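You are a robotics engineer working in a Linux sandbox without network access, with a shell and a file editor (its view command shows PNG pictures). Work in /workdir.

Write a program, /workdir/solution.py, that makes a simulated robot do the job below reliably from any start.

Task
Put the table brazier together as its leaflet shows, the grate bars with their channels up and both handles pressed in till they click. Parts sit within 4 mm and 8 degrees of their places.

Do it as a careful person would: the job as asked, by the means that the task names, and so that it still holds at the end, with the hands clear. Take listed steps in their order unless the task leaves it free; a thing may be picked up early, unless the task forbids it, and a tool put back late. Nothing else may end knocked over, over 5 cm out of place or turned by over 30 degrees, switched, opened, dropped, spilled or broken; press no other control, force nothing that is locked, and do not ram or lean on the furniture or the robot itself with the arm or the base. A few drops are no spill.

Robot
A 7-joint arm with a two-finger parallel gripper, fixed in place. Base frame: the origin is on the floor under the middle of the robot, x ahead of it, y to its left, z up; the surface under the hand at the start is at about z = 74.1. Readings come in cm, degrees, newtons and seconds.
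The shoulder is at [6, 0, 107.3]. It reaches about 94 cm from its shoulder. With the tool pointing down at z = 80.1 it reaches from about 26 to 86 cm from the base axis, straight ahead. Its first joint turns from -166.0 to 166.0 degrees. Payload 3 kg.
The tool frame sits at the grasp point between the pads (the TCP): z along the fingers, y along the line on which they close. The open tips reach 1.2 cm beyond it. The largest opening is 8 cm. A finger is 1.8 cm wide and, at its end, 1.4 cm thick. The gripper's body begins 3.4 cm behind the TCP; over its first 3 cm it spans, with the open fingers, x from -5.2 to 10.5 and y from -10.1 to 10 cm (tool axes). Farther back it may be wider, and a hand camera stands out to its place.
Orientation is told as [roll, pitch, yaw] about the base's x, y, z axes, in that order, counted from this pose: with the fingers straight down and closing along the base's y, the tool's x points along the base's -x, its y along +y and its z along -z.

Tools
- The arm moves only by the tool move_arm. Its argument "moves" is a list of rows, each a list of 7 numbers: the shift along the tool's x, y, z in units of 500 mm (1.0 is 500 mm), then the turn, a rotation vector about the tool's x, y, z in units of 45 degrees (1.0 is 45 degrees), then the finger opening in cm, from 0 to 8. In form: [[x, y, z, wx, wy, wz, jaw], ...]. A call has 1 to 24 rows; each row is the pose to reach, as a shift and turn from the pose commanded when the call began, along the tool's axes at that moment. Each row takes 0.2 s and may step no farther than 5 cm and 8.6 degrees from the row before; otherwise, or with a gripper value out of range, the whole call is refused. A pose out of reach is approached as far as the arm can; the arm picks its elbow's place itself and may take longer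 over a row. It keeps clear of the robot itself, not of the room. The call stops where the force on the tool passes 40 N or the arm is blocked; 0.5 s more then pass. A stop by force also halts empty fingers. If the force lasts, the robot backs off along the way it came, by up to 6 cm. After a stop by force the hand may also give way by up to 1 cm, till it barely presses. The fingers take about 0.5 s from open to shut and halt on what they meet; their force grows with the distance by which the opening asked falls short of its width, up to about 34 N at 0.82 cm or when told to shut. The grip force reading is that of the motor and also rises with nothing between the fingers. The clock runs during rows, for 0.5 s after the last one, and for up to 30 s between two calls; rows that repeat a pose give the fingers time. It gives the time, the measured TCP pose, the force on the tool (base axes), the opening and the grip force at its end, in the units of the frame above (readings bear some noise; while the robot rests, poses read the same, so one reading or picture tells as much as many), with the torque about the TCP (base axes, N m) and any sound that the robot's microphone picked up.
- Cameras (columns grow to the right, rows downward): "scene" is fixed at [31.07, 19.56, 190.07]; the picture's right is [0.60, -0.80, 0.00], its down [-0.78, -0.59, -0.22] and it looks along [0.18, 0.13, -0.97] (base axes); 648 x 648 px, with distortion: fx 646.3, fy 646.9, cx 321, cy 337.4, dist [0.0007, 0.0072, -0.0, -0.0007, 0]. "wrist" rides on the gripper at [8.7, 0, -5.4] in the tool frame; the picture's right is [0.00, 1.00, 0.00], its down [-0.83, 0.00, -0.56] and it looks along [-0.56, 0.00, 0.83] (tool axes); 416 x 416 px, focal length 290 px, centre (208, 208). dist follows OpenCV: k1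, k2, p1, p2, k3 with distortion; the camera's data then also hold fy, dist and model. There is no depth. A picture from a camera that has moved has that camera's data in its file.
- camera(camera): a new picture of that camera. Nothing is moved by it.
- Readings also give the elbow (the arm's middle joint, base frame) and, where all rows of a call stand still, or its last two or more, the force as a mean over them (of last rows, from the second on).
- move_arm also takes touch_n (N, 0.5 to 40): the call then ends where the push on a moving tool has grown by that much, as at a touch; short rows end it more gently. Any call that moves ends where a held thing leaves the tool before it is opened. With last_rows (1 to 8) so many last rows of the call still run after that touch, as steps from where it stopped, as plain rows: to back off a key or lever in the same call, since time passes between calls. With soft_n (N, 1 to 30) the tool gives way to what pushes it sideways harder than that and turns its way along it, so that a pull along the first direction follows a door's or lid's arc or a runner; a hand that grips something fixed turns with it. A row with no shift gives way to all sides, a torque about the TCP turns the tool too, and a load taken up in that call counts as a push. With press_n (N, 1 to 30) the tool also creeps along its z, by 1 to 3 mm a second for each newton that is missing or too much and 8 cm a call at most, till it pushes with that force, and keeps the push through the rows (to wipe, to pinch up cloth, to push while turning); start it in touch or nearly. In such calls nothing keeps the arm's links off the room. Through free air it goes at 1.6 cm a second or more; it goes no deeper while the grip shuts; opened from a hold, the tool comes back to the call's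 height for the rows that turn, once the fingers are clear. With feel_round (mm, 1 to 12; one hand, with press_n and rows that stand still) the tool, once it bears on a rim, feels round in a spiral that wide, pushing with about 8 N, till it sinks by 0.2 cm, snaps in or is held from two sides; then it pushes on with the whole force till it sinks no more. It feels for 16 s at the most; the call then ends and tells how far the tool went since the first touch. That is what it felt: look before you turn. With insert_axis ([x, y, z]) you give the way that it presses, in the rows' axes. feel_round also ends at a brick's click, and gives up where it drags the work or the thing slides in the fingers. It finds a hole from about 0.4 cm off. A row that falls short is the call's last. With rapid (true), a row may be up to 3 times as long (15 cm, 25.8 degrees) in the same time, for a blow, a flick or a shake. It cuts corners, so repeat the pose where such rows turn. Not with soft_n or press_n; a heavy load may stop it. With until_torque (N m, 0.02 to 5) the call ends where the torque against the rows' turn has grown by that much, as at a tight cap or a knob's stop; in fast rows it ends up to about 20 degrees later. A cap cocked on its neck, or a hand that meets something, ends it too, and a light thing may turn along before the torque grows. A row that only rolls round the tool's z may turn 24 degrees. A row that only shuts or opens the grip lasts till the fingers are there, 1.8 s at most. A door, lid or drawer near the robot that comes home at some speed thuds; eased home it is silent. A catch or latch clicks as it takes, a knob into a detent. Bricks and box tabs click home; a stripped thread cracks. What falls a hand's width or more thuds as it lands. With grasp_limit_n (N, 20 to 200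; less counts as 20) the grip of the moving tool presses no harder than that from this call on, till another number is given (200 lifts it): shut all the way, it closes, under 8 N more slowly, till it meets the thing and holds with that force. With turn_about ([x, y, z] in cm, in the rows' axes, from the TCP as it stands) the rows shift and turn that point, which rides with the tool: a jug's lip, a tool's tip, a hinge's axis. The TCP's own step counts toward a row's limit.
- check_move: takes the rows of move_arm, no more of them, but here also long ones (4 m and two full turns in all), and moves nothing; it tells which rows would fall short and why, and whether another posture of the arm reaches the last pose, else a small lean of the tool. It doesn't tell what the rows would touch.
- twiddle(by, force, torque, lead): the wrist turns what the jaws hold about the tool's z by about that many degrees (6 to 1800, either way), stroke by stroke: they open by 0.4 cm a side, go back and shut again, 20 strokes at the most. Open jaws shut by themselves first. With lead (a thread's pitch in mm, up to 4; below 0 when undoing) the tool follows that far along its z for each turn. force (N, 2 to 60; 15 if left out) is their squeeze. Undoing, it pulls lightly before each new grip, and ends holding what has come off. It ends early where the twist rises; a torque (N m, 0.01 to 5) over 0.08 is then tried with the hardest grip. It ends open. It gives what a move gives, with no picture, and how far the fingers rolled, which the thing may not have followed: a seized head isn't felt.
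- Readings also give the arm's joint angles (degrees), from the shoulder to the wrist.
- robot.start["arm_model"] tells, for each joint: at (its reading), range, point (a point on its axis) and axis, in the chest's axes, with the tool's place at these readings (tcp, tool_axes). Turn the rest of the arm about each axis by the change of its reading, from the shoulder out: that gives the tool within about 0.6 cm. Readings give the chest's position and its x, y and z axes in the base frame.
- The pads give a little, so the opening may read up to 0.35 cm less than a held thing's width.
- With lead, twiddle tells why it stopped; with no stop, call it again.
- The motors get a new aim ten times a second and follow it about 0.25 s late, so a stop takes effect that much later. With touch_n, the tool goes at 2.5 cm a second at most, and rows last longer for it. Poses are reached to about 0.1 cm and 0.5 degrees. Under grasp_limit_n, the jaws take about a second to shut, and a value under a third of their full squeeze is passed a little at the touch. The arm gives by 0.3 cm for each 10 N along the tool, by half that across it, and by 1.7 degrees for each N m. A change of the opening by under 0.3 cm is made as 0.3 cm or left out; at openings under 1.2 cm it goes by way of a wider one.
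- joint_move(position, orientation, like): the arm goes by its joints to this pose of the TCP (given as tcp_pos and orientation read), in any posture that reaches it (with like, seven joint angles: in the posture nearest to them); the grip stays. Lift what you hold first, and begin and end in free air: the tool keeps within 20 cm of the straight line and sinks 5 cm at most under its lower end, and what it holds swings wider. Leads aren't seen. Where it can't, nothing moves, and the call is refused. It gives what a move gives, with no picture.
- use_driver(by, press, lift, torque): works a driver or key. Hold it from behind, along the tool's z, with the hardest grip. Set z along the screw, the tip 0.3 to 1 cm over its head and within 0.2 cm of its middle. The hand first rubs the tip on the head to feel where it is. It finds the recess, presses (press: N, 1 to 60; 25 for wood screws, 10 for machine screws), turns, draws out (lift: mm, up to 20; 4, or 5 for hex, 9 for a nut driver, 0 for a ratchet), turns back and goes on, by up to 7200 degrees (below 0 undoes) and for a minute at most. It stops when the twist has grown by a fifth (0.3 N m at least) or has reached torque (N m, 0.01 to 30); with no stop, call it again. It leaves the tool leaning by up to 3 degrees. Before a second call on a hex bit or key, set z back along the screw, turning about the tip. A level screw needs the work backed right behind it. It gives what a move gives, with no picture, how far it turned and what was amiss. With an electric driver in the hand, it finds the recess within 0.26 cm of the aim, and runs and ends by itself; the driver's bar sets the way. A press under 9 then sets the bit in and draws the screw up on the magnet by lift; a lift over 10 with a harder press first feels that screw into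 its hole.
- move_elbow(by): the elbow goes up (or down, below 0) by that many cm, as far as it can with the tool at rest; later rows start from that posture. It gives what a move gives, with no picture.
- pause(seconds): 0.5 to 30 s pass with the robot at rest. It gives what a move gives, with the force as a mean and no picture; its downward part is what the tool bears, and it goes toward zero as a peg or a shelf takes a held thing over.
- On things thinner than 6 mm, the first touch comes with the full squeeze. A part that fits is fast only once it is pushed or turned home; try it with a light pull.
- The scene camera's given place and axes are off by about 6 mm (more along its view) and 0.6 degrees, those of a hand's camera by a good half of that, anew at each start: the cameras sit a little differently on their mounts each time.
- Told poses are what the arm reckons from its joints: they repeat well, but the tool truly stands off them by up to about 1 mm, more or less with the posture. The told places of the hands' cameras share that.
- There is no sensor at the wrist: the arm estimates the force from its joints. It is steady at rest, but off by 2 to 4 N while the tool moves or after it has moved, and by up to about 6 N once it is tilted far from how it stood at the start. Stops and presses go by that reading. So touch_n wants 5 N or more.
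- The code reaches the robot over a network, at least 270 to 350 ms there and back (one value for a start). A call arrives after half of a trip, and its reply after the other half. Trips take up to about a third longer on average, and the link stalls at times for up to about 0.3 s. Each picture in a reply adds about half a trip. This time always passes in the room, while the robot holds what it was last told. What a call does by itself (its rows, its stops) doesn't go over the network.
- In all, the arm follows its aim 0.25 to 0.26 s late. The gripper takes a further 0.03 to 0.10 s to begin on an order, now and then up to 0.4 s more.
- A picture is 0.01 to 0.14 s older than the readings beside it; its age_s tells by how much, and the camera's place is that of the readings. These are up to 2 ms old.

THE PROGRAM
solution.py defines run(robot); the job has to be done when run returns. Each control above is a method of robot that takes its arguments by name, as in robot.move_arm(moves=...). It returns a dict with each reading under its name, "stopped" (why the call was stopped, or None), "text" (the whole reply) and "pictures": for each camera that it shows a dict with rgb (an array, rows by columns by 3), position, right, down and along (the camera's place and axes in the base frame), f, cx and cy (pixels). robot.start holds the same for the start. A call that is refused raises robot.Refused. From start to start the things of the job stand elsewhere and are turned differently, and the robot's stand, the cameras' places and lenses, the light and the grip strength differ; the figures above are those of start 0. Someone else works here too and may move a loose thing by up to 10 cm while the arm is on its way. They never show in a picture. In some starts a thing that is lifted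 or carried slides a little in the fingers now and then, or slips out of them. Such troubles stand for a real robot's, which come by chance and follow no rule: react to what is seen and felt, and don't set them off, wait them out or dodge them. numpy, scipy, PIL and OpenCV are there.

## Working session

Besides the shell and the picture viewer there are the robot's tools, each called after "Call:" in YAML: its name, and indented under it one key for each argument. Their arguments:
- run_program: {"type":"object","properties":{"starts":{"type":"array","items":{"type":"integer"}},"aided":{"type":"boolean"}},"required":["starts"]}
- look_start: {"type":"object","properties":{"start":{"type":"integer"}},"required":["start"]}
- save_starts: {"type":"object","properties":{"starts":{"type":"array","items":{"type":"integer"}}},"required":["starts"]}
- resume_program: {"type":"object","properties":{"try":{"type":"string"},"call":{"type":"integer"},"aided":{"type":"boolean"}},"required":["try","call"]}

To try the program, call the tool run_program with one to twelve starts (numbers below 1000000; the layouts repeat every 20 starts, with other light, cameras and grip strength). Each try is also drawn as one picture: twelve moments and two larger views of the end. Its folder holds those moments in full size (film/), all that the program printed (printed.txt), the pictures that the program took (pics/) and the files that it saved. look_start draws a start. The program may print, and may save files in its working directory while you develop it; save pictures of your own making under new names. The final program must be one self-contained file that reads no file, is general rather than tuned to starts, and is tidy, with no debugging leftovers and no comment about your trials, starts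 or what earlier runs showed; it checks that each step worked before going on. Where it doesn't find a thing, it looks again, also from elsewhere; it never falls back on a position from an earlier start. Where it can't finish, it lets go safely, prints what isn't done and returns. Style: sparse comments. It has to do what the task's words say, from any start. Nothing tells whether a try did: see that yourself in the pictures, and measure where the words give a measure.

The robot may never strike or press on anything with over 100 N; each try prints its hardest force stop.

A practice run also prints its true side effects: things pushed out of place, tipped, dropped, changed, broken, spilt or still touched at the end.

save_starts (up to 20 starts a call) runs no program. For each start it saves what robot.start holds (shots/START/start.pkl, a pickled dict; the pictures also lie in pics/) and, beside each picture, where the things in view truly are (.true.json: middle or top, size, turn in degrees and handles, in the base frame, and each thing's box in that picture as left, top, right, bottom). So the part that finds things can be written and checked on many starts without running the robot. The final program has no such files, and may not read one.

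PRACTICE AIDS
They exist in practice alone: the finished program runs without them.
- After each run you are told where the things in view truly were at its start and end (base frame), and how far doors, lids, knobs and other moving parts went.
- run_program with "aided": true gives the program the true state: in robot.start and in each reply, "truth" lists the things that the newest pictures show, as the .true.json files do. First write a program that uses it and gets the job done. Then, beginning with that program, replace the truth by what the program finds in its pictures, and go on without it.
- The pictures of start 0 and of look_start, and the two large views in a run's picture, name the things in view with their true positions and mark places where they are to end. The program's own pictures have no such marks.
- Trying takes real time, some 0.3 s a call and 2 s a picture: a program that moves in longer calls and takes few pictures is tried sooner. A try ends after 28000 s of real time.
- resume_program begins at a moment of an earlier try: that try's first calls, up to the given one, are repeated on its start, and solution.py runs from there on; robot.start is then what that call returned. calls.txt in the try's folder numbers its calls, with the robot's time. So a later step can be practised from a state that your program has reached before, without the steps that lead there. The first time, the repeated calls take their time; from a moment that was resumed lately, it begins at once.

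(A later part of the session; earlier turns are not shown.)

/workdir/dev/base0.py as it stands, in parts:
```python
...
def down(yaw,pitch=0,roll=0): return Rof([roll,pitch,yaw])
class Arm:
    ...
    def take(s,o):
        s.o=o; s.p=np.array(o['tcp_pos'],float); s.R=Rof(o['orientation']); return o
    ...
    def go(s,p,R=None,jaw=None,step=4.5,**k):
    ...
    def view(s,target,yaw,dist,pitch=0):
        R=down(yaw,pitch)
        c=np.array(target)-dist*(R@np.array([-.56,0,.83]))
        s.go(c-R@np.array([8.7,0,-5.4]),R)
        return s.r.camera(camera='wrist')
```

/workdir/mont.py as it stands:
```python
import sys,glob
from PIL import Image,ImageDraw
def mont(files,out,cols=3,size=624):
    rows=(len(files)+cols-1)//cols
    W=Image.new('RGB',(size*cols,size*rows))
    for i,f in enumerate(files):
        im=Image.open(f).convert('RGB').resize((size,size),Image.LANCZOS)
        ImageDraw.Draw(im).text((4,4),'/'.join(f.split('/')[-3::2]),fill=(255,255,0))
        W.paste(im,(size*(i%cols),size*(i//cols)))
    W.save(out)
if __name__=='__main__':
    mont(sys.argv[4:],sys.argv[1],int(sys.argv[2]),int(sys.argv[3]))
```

View /workdir/v/a.png

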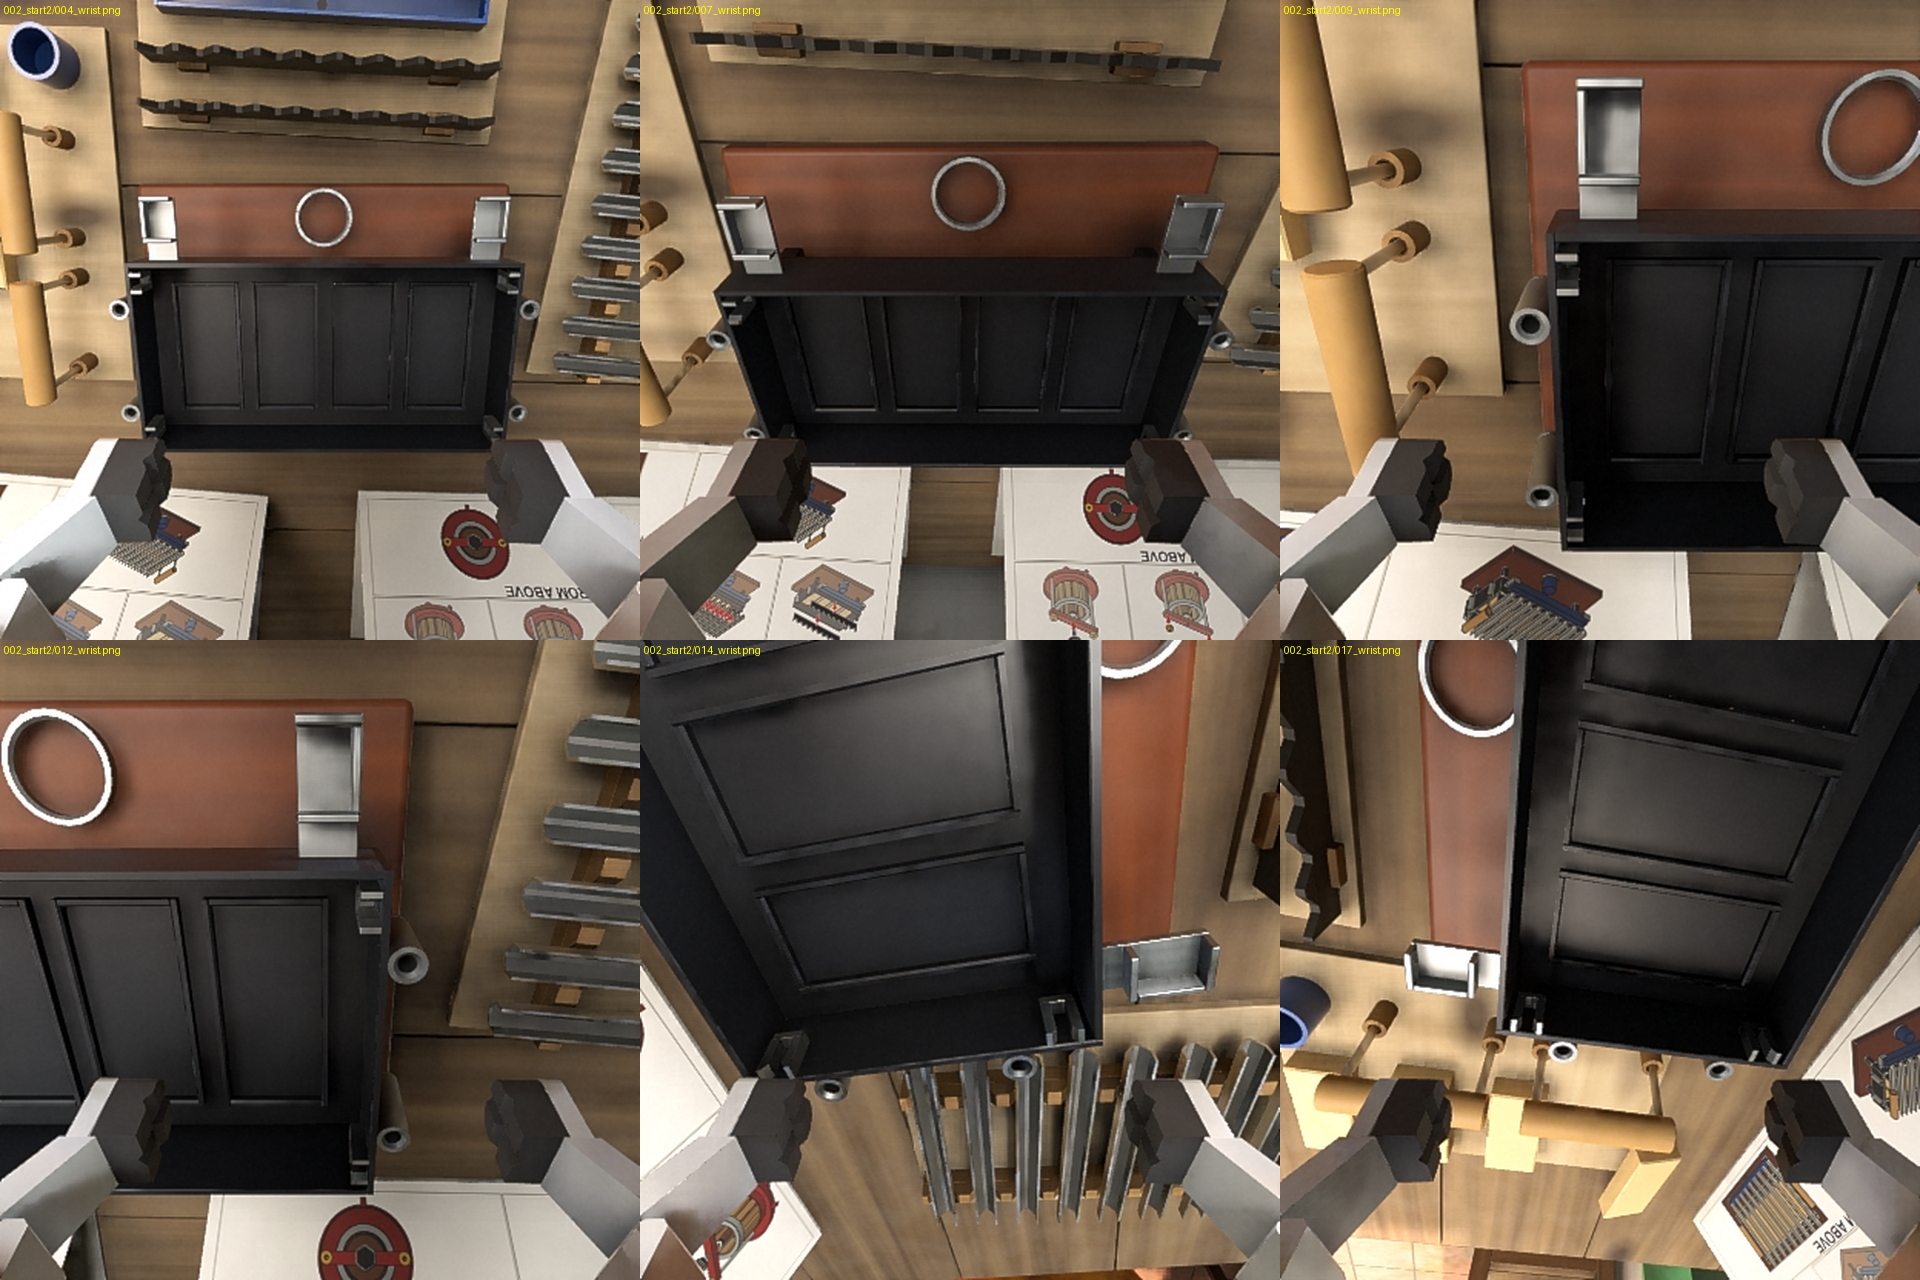

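View /workdir/v/b.png

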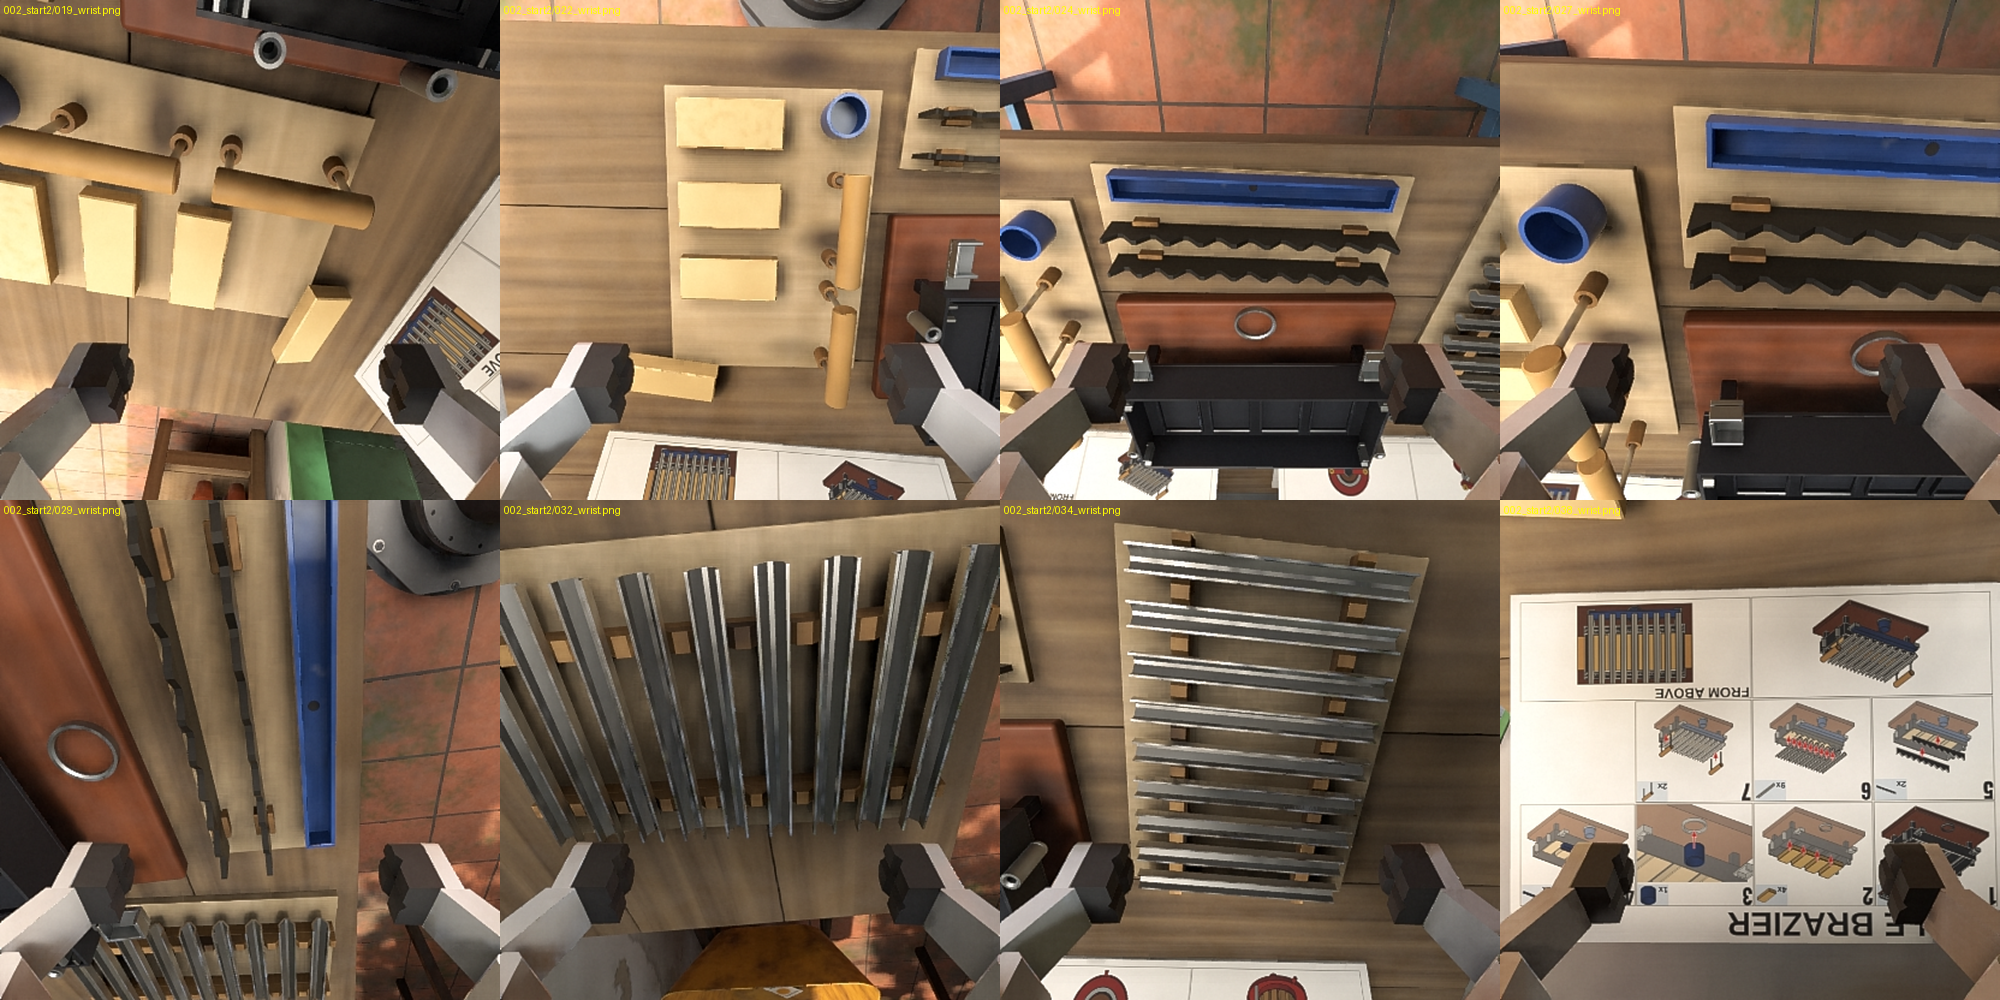

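```bash
cd /workdir; ls runs/002*/film; python3 -c "
from PIL import Image
im=Image.open('runs/002_start2/film.png');print(im.size)"
cat > dev/e2.py <<'E'
def run(robot):
    a=Arm(robot)
    a.go([50,20,105],down(0))
    a.go([60,0,100],down(0))
    for p,pi in [((80,-5,100),-25),((78,-15,98),-20),((78,5,98),-20)]:
        a.go(p,down(0,pi));robot.camera(camera='wrist')
    a.go([55,0,105],down(0))
E
cat dev/base0.py dev/e2.py > solution.py
```

```text
00_0s.png
01_3s.png
02_9s.png
03_15s.png
04_25s.png
05_31s.png
06_31s.png
07_37s.png
08_44s.png
09_53s.png
10_59s.png
11_59s.png
(1280, 1000)
```

View /workdir/runs/002_start2/film.png

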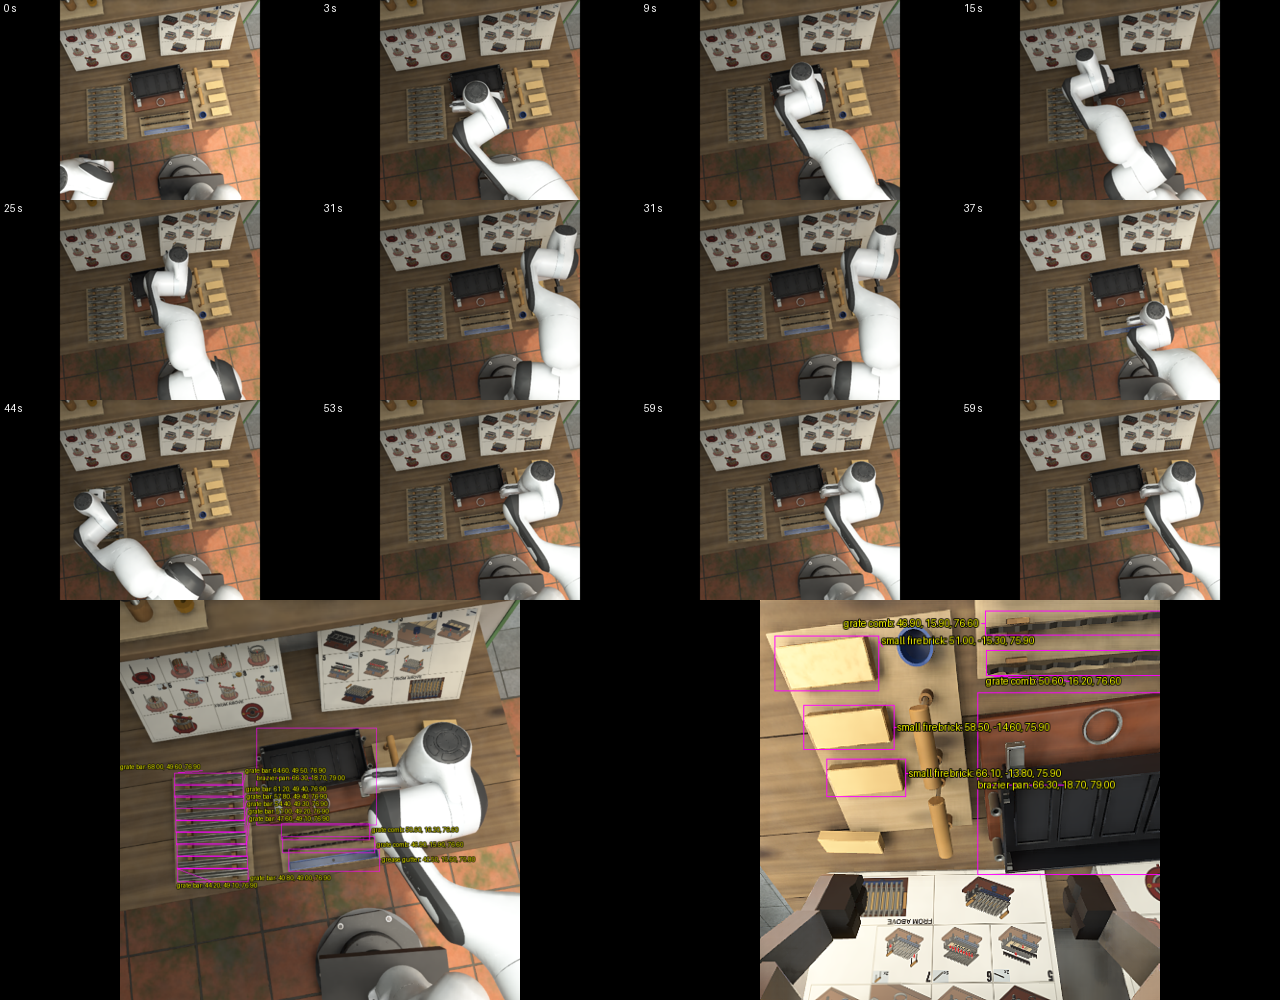

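```bash
cd /workdir; cat > geo.py <<'E'
import json,numpy as np,cv2
from PIL import Image
def load(path):
    d=json.load(open(path.replace('.png','.json')))
    for k in('position','right','down','along'): d[k]=np.array(d[k],float)
    d['rgb']=np.array(Image.open(path).convert('RGB')); return d
def ray(c,u,v):
    d=c['right']*(u-c['cx'])/c['f']+c['down']*(v-c['cy'])/c.get('fy',c['f'])+c['along']; return d/np.linalg.norm(d)
def proj(c,P):
    q=np.asarray(P,float)-c['position']; z=q@c['along']
    return np.stack([c['cx']+c['f']*(q@c['right'])/z,c['cy']+c.get('fy',c['f'])*(q@c['down'])/z],-1)
def tri(obs):
    A=np.zeros((3,3));b=np.zeros(3)
    for c,u,v in obs:
        d=ray(c,u,v);M=np.eye(3)-np.outer(d,d);A+=M;b+=M@c['position']
    P=np.linalg.solve(A,b)
    return P,[np.round(proj(c,P)-[u,v],1) for c,u,v in obs]
def onz(c,u,v,z):
    d=ray(c,u,v); return c['position']+d*(z-c['position'][2])/d[2]
E
python3 -c "
from geo import *
P='runs/002_start2/pics/'
s=load(P+'000_scene.png');w=load(P+'038_wrist.png')
for a,b in [((112.3,119.8),(493,145)),((308,118),(385,151)),((354,208),(357,105)),((250,208),(411,100))]:
  print(tri([(w,*a),(s,*b)]))
"
```

```text
(array([ 88.80066345, -13.66783218,  80.36216862]), [array([4. , 0.3]), array([2. , 0.2])])
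(array([90.6930418 ,  5.4196167 , 77.53493043]), [array([ 2.4, -3.1]), array([ 1. , -1.9])])
(array([95.74072717, 10.48277086, 85.34812231]), [array([ 3.7, -3.1]), array([ 1.7, -2.3])])
(array([96.72680711,  0.32106857, 84.53313316]), [array([ 8.4, -4.8]), array([ 5.2, -3.5])])
```

```bash
cd /workdir; cat > dev/e2.py <<'E'
def run(robot):
    a=Arm(robot)
    a.go([50,20,105],down(0))
    a.go([60,0,100],down(0))
    for tg,d in [((90,-13.7,81),17),((90.5,-13.7,81.5),15),((91.5,5.4,80.5),18),((95.5,5,85.5),18),((95,-5,85.5),18)]:
        a.view(tg,0,d,-15); print(a.p,a.o['orientation'])
    a.go([75,0,100],down(0,-15))
    a.go([55,0,105],down(0))
E
cat dev/base0.py dev/e2.py > solution.py
```

```text
(no output)
```

Call:
run_program:
  starts: [2]

```text
start 2: the program ran to its end; ended at 21 s after 14 calls; force stops 0; side effects: none; picture: runs/003_start2/film.png
truly, at the start (base frame, cm): brazier pan middle [66.3, 18.7, 79.0], turned -83.0 degrees; grate bar middle [40.8, 49.0, 76.9], turned 1.0 degrees; grate bar middle [44.2, 49.1, 76.9], turned 1.0 degrees; grate bar middle [47.6, 49.1, 76.9], turned 1.0 degrees; grate bar middle [51.0, 49.2, 76.9], turned 1.0 degrees; grate bar middle [54.4, 49.3, 76.9], turned 1.0 degrees; grate bar middle [57.8, 49.4, 76.9], turned 1.0 degrees; grate bar middle [61.2, 49.4, 76.9], turned 1.0 degrees; grate bar middle [64.6, 49.5, 76.9], turned 1.0 degrees; grate bar middle [68.0, 49.6, 76.9], turned 1.0 degrees; grate comb middle [46.9, 15.9, 76.6], turned -86.0 degrees; grate comb middle [50.6, 16.2, 76.6], turned -86.0 degrees; grease gutter middle [42.5, 15.6, 75.8], turned -86.0 degrees; small firebrick middle [51.0, -15.3, 75.9], turned 6.0 degrees; small firebrick middle [58.5, -14.6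, 75.9], turned 6.0 degrees; small firebrick middle [66.1, -13.8, 75.9], turned 6.0 degrees
truly, at the end (base frame, cm): brazier pan middle [66.3, 18.7, 79.0], turned -83.0 degrees; grate bar middle [40.8, 49.0, 76.9], turned 1.0 degrees; grate bar middle [44.2, 49.1, 76.9], turned 1.0 degrees; grate bar middle [47.6, 49.1, 76.9], turned 1.0 degrees; grate bar middle [51.0, 49.2, 76.9], turned 1.0 degrees; grate bar middle [54.4, 49.3, 76.9], turned 1.0 degrees; grate bar middle [57.8, 49.4, 76.9], turned 1.0 degrees; grate bar middle [61.2, 49.4, 76.9], turned 1.0 degrees; grate bar middle [64.6, 49.5, 76.9], turned 1.0 degrees; grate bar middle [68.0, 49.6, 76.9], turned 1.0 degrees; grate comb middle [46.9, 15.9, 76.6], turned -86.0 degrees; grate comb middle [50.6, 16.2, 76.6], turned -86.0 degrees; grease gutter middle [42.5, 15.6, 75.8], turned -86.0 degrees; small firebrick middle [51.0, -15.3, 75.9], turned 6.0 degrees; small firebrick middle [58.5, -14.6, 75.9], turned 6.0 degrees; small firebrick middle [66.1, -13.8, 75.9], turned 6.0 degrees
[ 86.95 -13.6   89.35] [0.0, -14.8, 0.2]
[ 88.99 -13.75  88.54] [-0.1, -15.5, -0.4]
[87.57  5.36 89.2 ] [-0.1, -15.1, 0.0]
[91.39  5.13 94.11] [0.0, -14.8, 0.5]
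[91.17 -4.97 94.3 ] [0.2, -15.2, -0.1]
```

```bash
cd /workdir; ls runs/003*/pics/*wrist.png; python3 -c "
from PIL import Image
import glob
f=sorted(glob.glob('runs/003*/pics/*wrist.png'))[1:]
W=Image.new('RGB',(2000,1300))
W.paste(Image.open(f[1]).rotate(180).resize((1300,1300),Image.LANCZOS),(0,0))
W.paste(Image.open(f[2]).rotate(180).crop((60,60,356,356)).resize((650,650),Image.LANCZOS),(1300,0))
W.paste(Image.open(f[3]).rotate(180).crop((0,60,356,416)).resize((650,650),Image.LANCZOS),(1300,650))
W.save('v/a.png')"
```

```text
runs/003_start2/pics/000_wrist.png
runs/003_start2/pics/005_wrist.png
runs/003_start2/pics/007_wrist.png
runs/003_start2/pics/009_wrist.png
runs/003_start2/pics/012_wrist.png
runs/003_start2/pics/014_wrist.png
```

View /workdir/v/a.png

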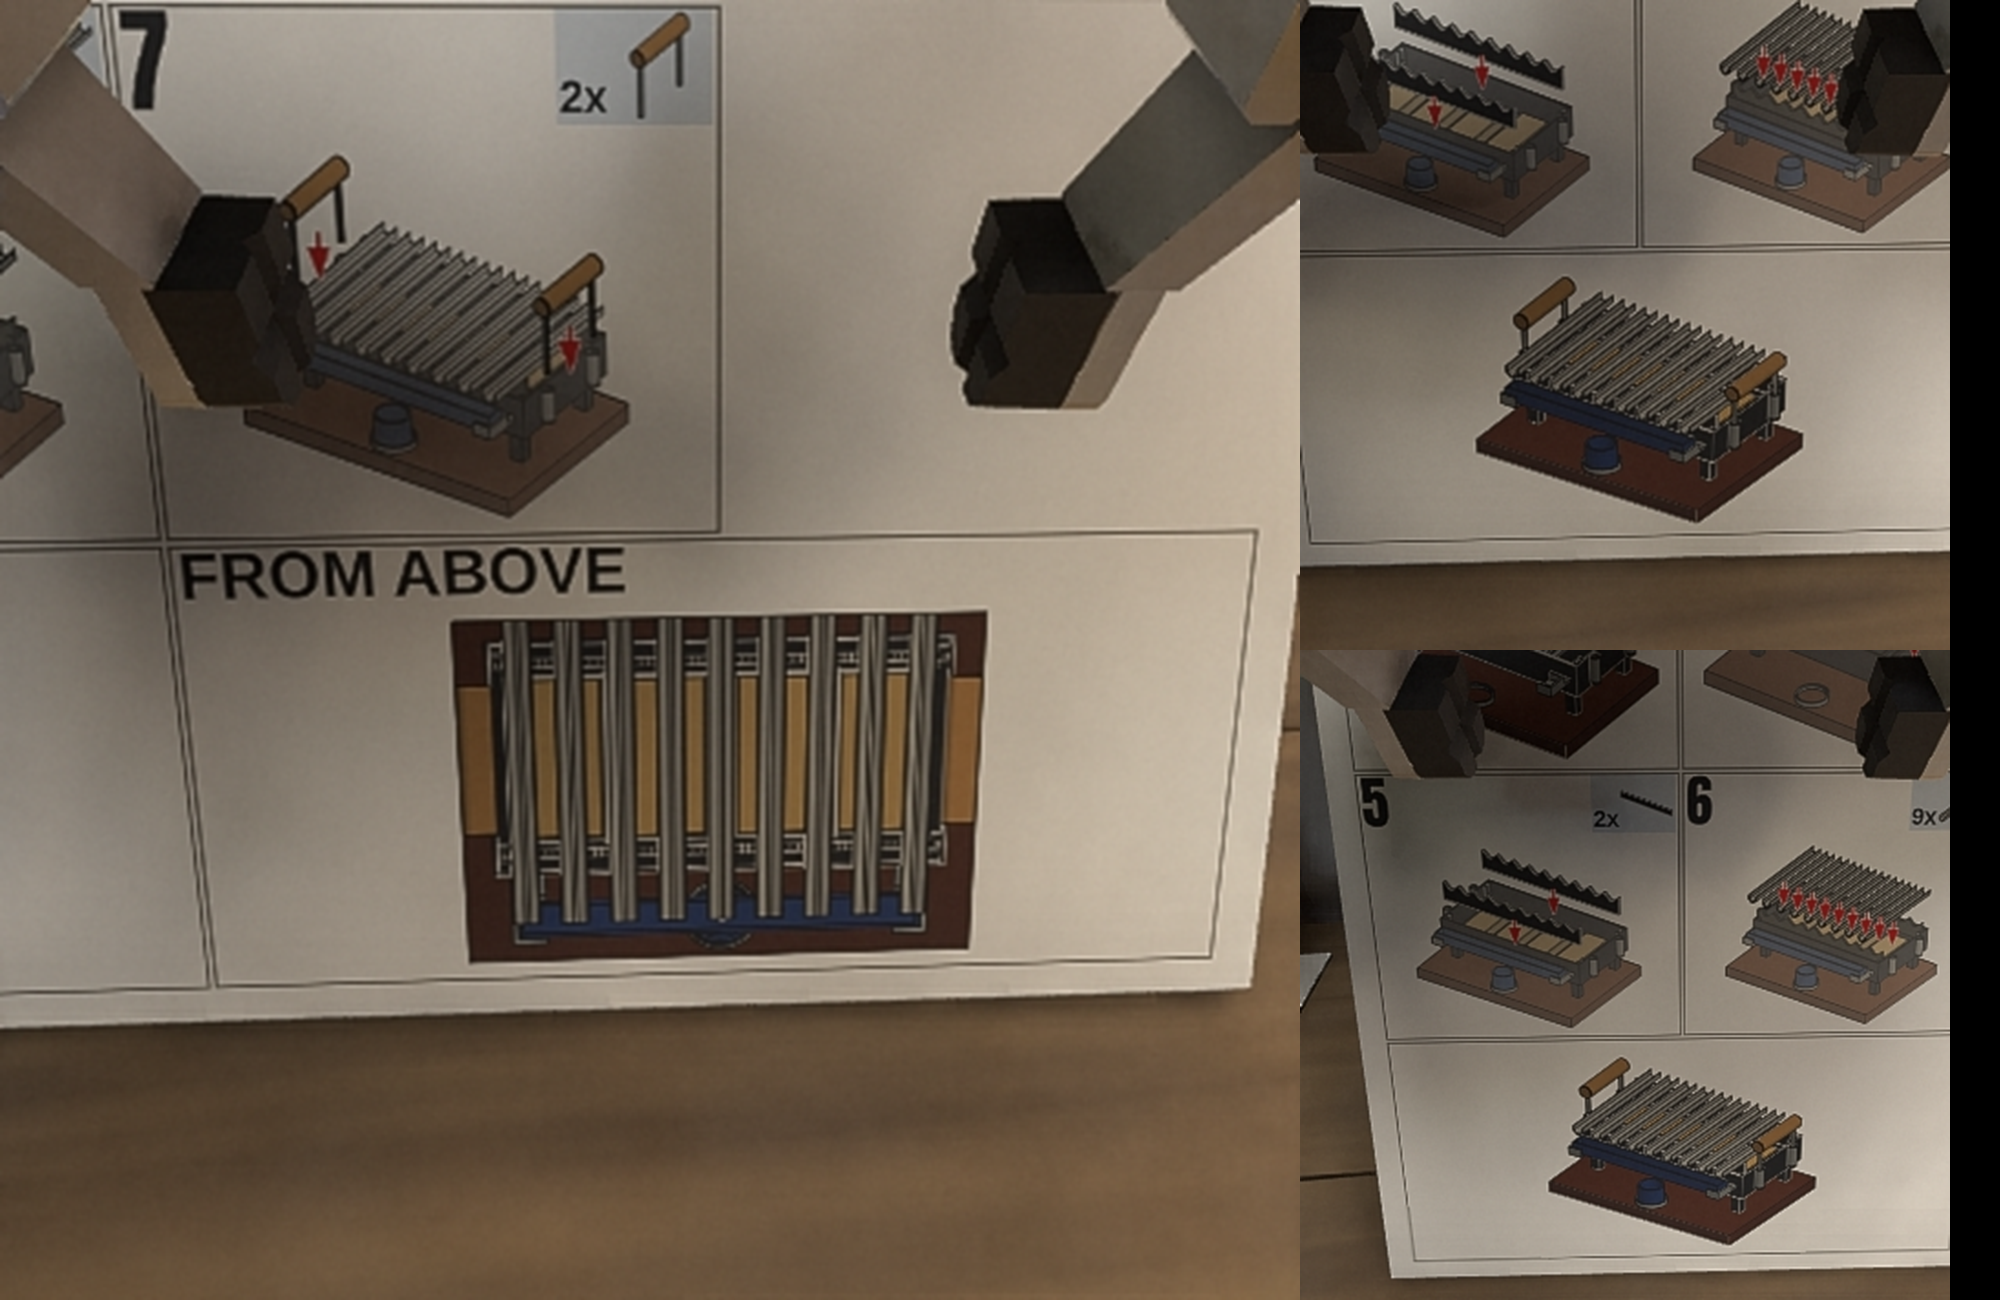

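```bash
cd /workdir; cat > dev/e3.py <<'E'
def run(robot):
    a=Arm(robot)
    a.go([50,20,105],down(0))
    c=np.array([66.3,18.7,74.]);y=7
    u=np.array([np.cos(np.radians(y-90)),np.sin(np.radians(y-90)),0]);v=np.array([-u[1],u[0],0]);w=np.array([0,0,1])
    L=[(c+13*u-3*v+8*w,y-90,15,10),(c+13*u+8*v+8*w,y-90,15,10),(c+13*u-7*v+7*w,y-45,16,0),(c+13*u-7*v+6*w,y,15,-15),(c-8*v+3*w,y,17,-15),(c+3*v+6*w,y,17,20),(c-13*u-7*v+6*w,y,15,-15),(c-13*u-3*v+8*w,y+90,15,10),(c-13*u+8*v+8*w,y+90,15,10),
       (c+15*u+2*v+8*w,y+90,22,0),((62,-4,80),y+90,20,-20),((62,-4,80),y+90,20,20),((50,-4,77),y+90,16,-10),((50,-4,77),y,16,0),
       ((48,4,77),y,14,-15),((48,27,77),y,14,-15),((46,27,77),y+90,14,10),((45,41,77),y+90,14,-15),((45,41,77),y+90,14,15),((42,43,77),y,14,-5)]
    for tg,yaw,d,pi in L:
        a.go(a.p+[0,0,max(0,96-a.p[2])])
        R=down(yaw,pi); p=np.array(tg)-d*(R@np.array([-.56,0,.83]))-R@np.array([8.7,0,-5.4])
        a.go([p[0],p[1],max(96,p[2])],R)
        a.view(tg,yaw,d,pi)
    a.go(a.p+[0,0,20])
    a.go([50,20,115],down(0))
    for o in ([0,-90,0],[90,0,90]):
        try:
            r=robot.joint_move(position=[52,20,140],orientation=o); a.take(r);print(r['tcp_pos'],r['orientation'])
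            robot.camera(camera='scene')
            a.go(a.p,jaw=2);a.go(a.p,jaw=2);robot.camera(camera='scene');a.go(a.p,jaw=8)
        except robot.Refused as e: print(e)
E
cat dev/base0.py dev/e3.py > solution.py; grep -l dist shots/*/pics/000_wrist.json; cat shots/*/pics/000_wrist.json | grep -o '"f": [0-9.]*, "cx": [0-9.]*, "cy": [0-9.]*' | sort | uniq -c | head -20 | tr '\n' ' '; cat shots/*/pics/000_scene.json | grep -o '"dist.*\?"model": "[a-z]*"' | grep -o '"dist": [^]]*], "model": "[a-z]*"' | head -20
```

```text
     20 "f": 289.5, "cx": 208.0, "cy": 208.0 "dist": [0.0007, 0.0072, -0.0, -0.0007, 0], "model": "radial"
"dist": [0.0007, 0.0072, -0.0, -0.0007, 0], "model": "radial"
"dist": [0.0007, 0.0072, -0.0, -0.0007, 0], "model": "radial"
"dist": [0.0007, 0.0072, -0.0, -0.0007, 0], "model": "radial"
"dist": [0.0007, 0.0072, -0.0, -0.0007, 0], "model": "radial"
"dist": [0.0007, 0.0072, -0.0, -0.0007, 0], "model": "radial"
"dist": [0.0007, 0.0072, -0.0, -0.0007, 0], "model": "radial"
"dist": [0.0007, 0.0072, -0.0, -0.0007, 0], "model": "radial"
"dist": [0.0007, 0.0072, -0.0, -0.0007, 0], "model": "radial"
"dist": [0.0007, 0.0072, -0.0, -0.0007, 0], "model": "radial"
"dist": [0.0007, 0.0072, -0.0, -0.0007, 0], "model": "radial"
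"dist": [0.0007, 0.0072, -0.0, -0.0007, 0], "model": "radial"
"dist": [0.0007, 0.0072, -0.0, -0.0007, 0], "model": "radial"
"dist": [0.0007, 0.0072, -0.0, -0.0007, 0], "model": "radial"
"dist": [0.0007, 0.0072, -0.0, -0.0007, 0], "model": "radial"
"dist": [0.0007, 0.0072, -0.0, -0.0007, 0], "model": "radial"
"dist": [0.0007, 0.0072, -0.0, -0.0007, 0], "model": "radial"
"dist": [0.0007, 0.0072, -0.0, -0.0007, 0], "model": "radial"
"dist": [0.0007, 0.0072, -0.0, -0.0007, 0], "model": "radial"
"dist": [0.0007, 0.0072, -0.0, -0.0007, 0], "model": "radial"
```

Call:
run_program:
  starts: [2]

```text
start 2: the program ran to its end; ended at 135 s after 90 calls; force stops 0; side effects: none; picture: runs/004_start2/film.png
truly, at the start (base frame, cm): brazier pan middle [66.3, 18.7, 79.0], turned -83.0 degrees; grate bar middle [40.8, 49.0, 76.9], turned 1.0 degrees; grate bar middle [44.2, 49.1, 76.9], turned 1.0 degrees; grate bar middle [47.6, 49.1, 76.9], turned 1.0 degrees; grate bar middle [51.0, 49.2, 76.9], turned 1.0 degrees; grate bar middle [54.4, 49.3, 76.9], turned 1.0 degrees; grate bar middle [57.8, 49.4, 76.9], turned 1.0 degrees; grate bar middle [61.2, 49.4, 76.9], turned 1.0 degrees; grate bar middle [64.6, 49.5, 76.9], turned 1.0 degrees; grate bar middle [68.0, 49.6, 76.9], turned 1.0 degrees; grate comb middle [46.9, 15.9, 76.6], turned -86.0 degrees; grate comb middle [50.6, 16.2, 76.6], turned -86.0 degrees; grease gutter middle [42.5, 15.6, 75.8], turned -86.0 degrees; small firebrick middle [51.0, -15.3, 75.9], turned 6.0 degrees; small firebrick middle [58.5, -14.6, 75.9], turned 6.0 degrees; small firebrick middle [66.1, -13.8, 75.9], turned 6.0 degrees
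truly, at the end (base frame, cm): brazier pan middle [66.3, 18.7, 79.0], turned -83.0 degrees; grate bar middle [40.8, 49.0, 76.9], turned 1.0 degrees; grate bar middle [44.2, 49.1, 76.9], turned 1.0 degrees; grate bar middle [47.6, 49.1, 76.9], turned 1.0 degrees; grate bar middle [51.0, 49.2, 76.9], turned 1.0 degrees; grate bar middle [54.4, 49.3, 76.9], turned 1.0 degrees; grate bar middle [57.8, 49.4, 76.9], turned 1.0 degrees; grate bar middle [61.2, 49.4, 76.9], turned 1.0 degrees; grate bar middle [64.6, 49.5, 76.9], turned 1.0 degrees; grate bar middle [68.0, 49.6, 76.9], turned 1.0 degrees; small firebrick middle [51.0, -15.3, 75.9], turned 6.0 degrees; small firebrick middle [58.5, -14.6, 75.9], turned 6.0 degrees; small firebrick middle [66.1, -13.8, 75.9], turned 6.0 degrees; small firebrick middle [79.0, -19.0, 75.6], turned 178.0 degrees; grease pot middle [49.1, -5.0, 76.5], turned -84.0 degrees; brazier handle middle [70.2, -2.9, 79.2], turned -84.0 degrees
[51.99, 20.01, 139.99] [-99.8, -89.8, 99.6]
it found no way there; nothing moved
```

```bash
cd /workdir; ls runs/004*/pics/*.png | xargs -n1 basename | tr '\n' ' '; grep -L dist shots/*/pics/000_scene.json; grep -h model shots/*/pics/000_scene.json | grep -v radial;  python3 -c "
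from PIL import Image
import glob
f=sorted(glob.glob('runs/004*/pics/*scene.png'))[1:]
W=Image.new('RGB',(1296,648))
for i in range(2): W.paste(Image.open(f[i]),(648*i,0))
W.save('v/a.png')"; python3 mont.py v/b.png 5 400 $(ls runs/004*/pics/*wrist.png | tail -n +2)
```

```text
000_scene.png 000_wrist.png 006_wrist.png 011_wrist.png 016_wrist.png 021_wrist.png 025_wrist.png 030_wrist.png 036_wrist.png 041_wrist.png 046_wrist.png 051_wrist.png 056_wrist.png 061_wrist.png 066_wrist.png 071_wrist.png 076_wrist.png 081_wrist.png 086_wrist.png 091_wrist.png 096_wrist.png 101_wrist.png 106_scene.png 109_scene.png 
```

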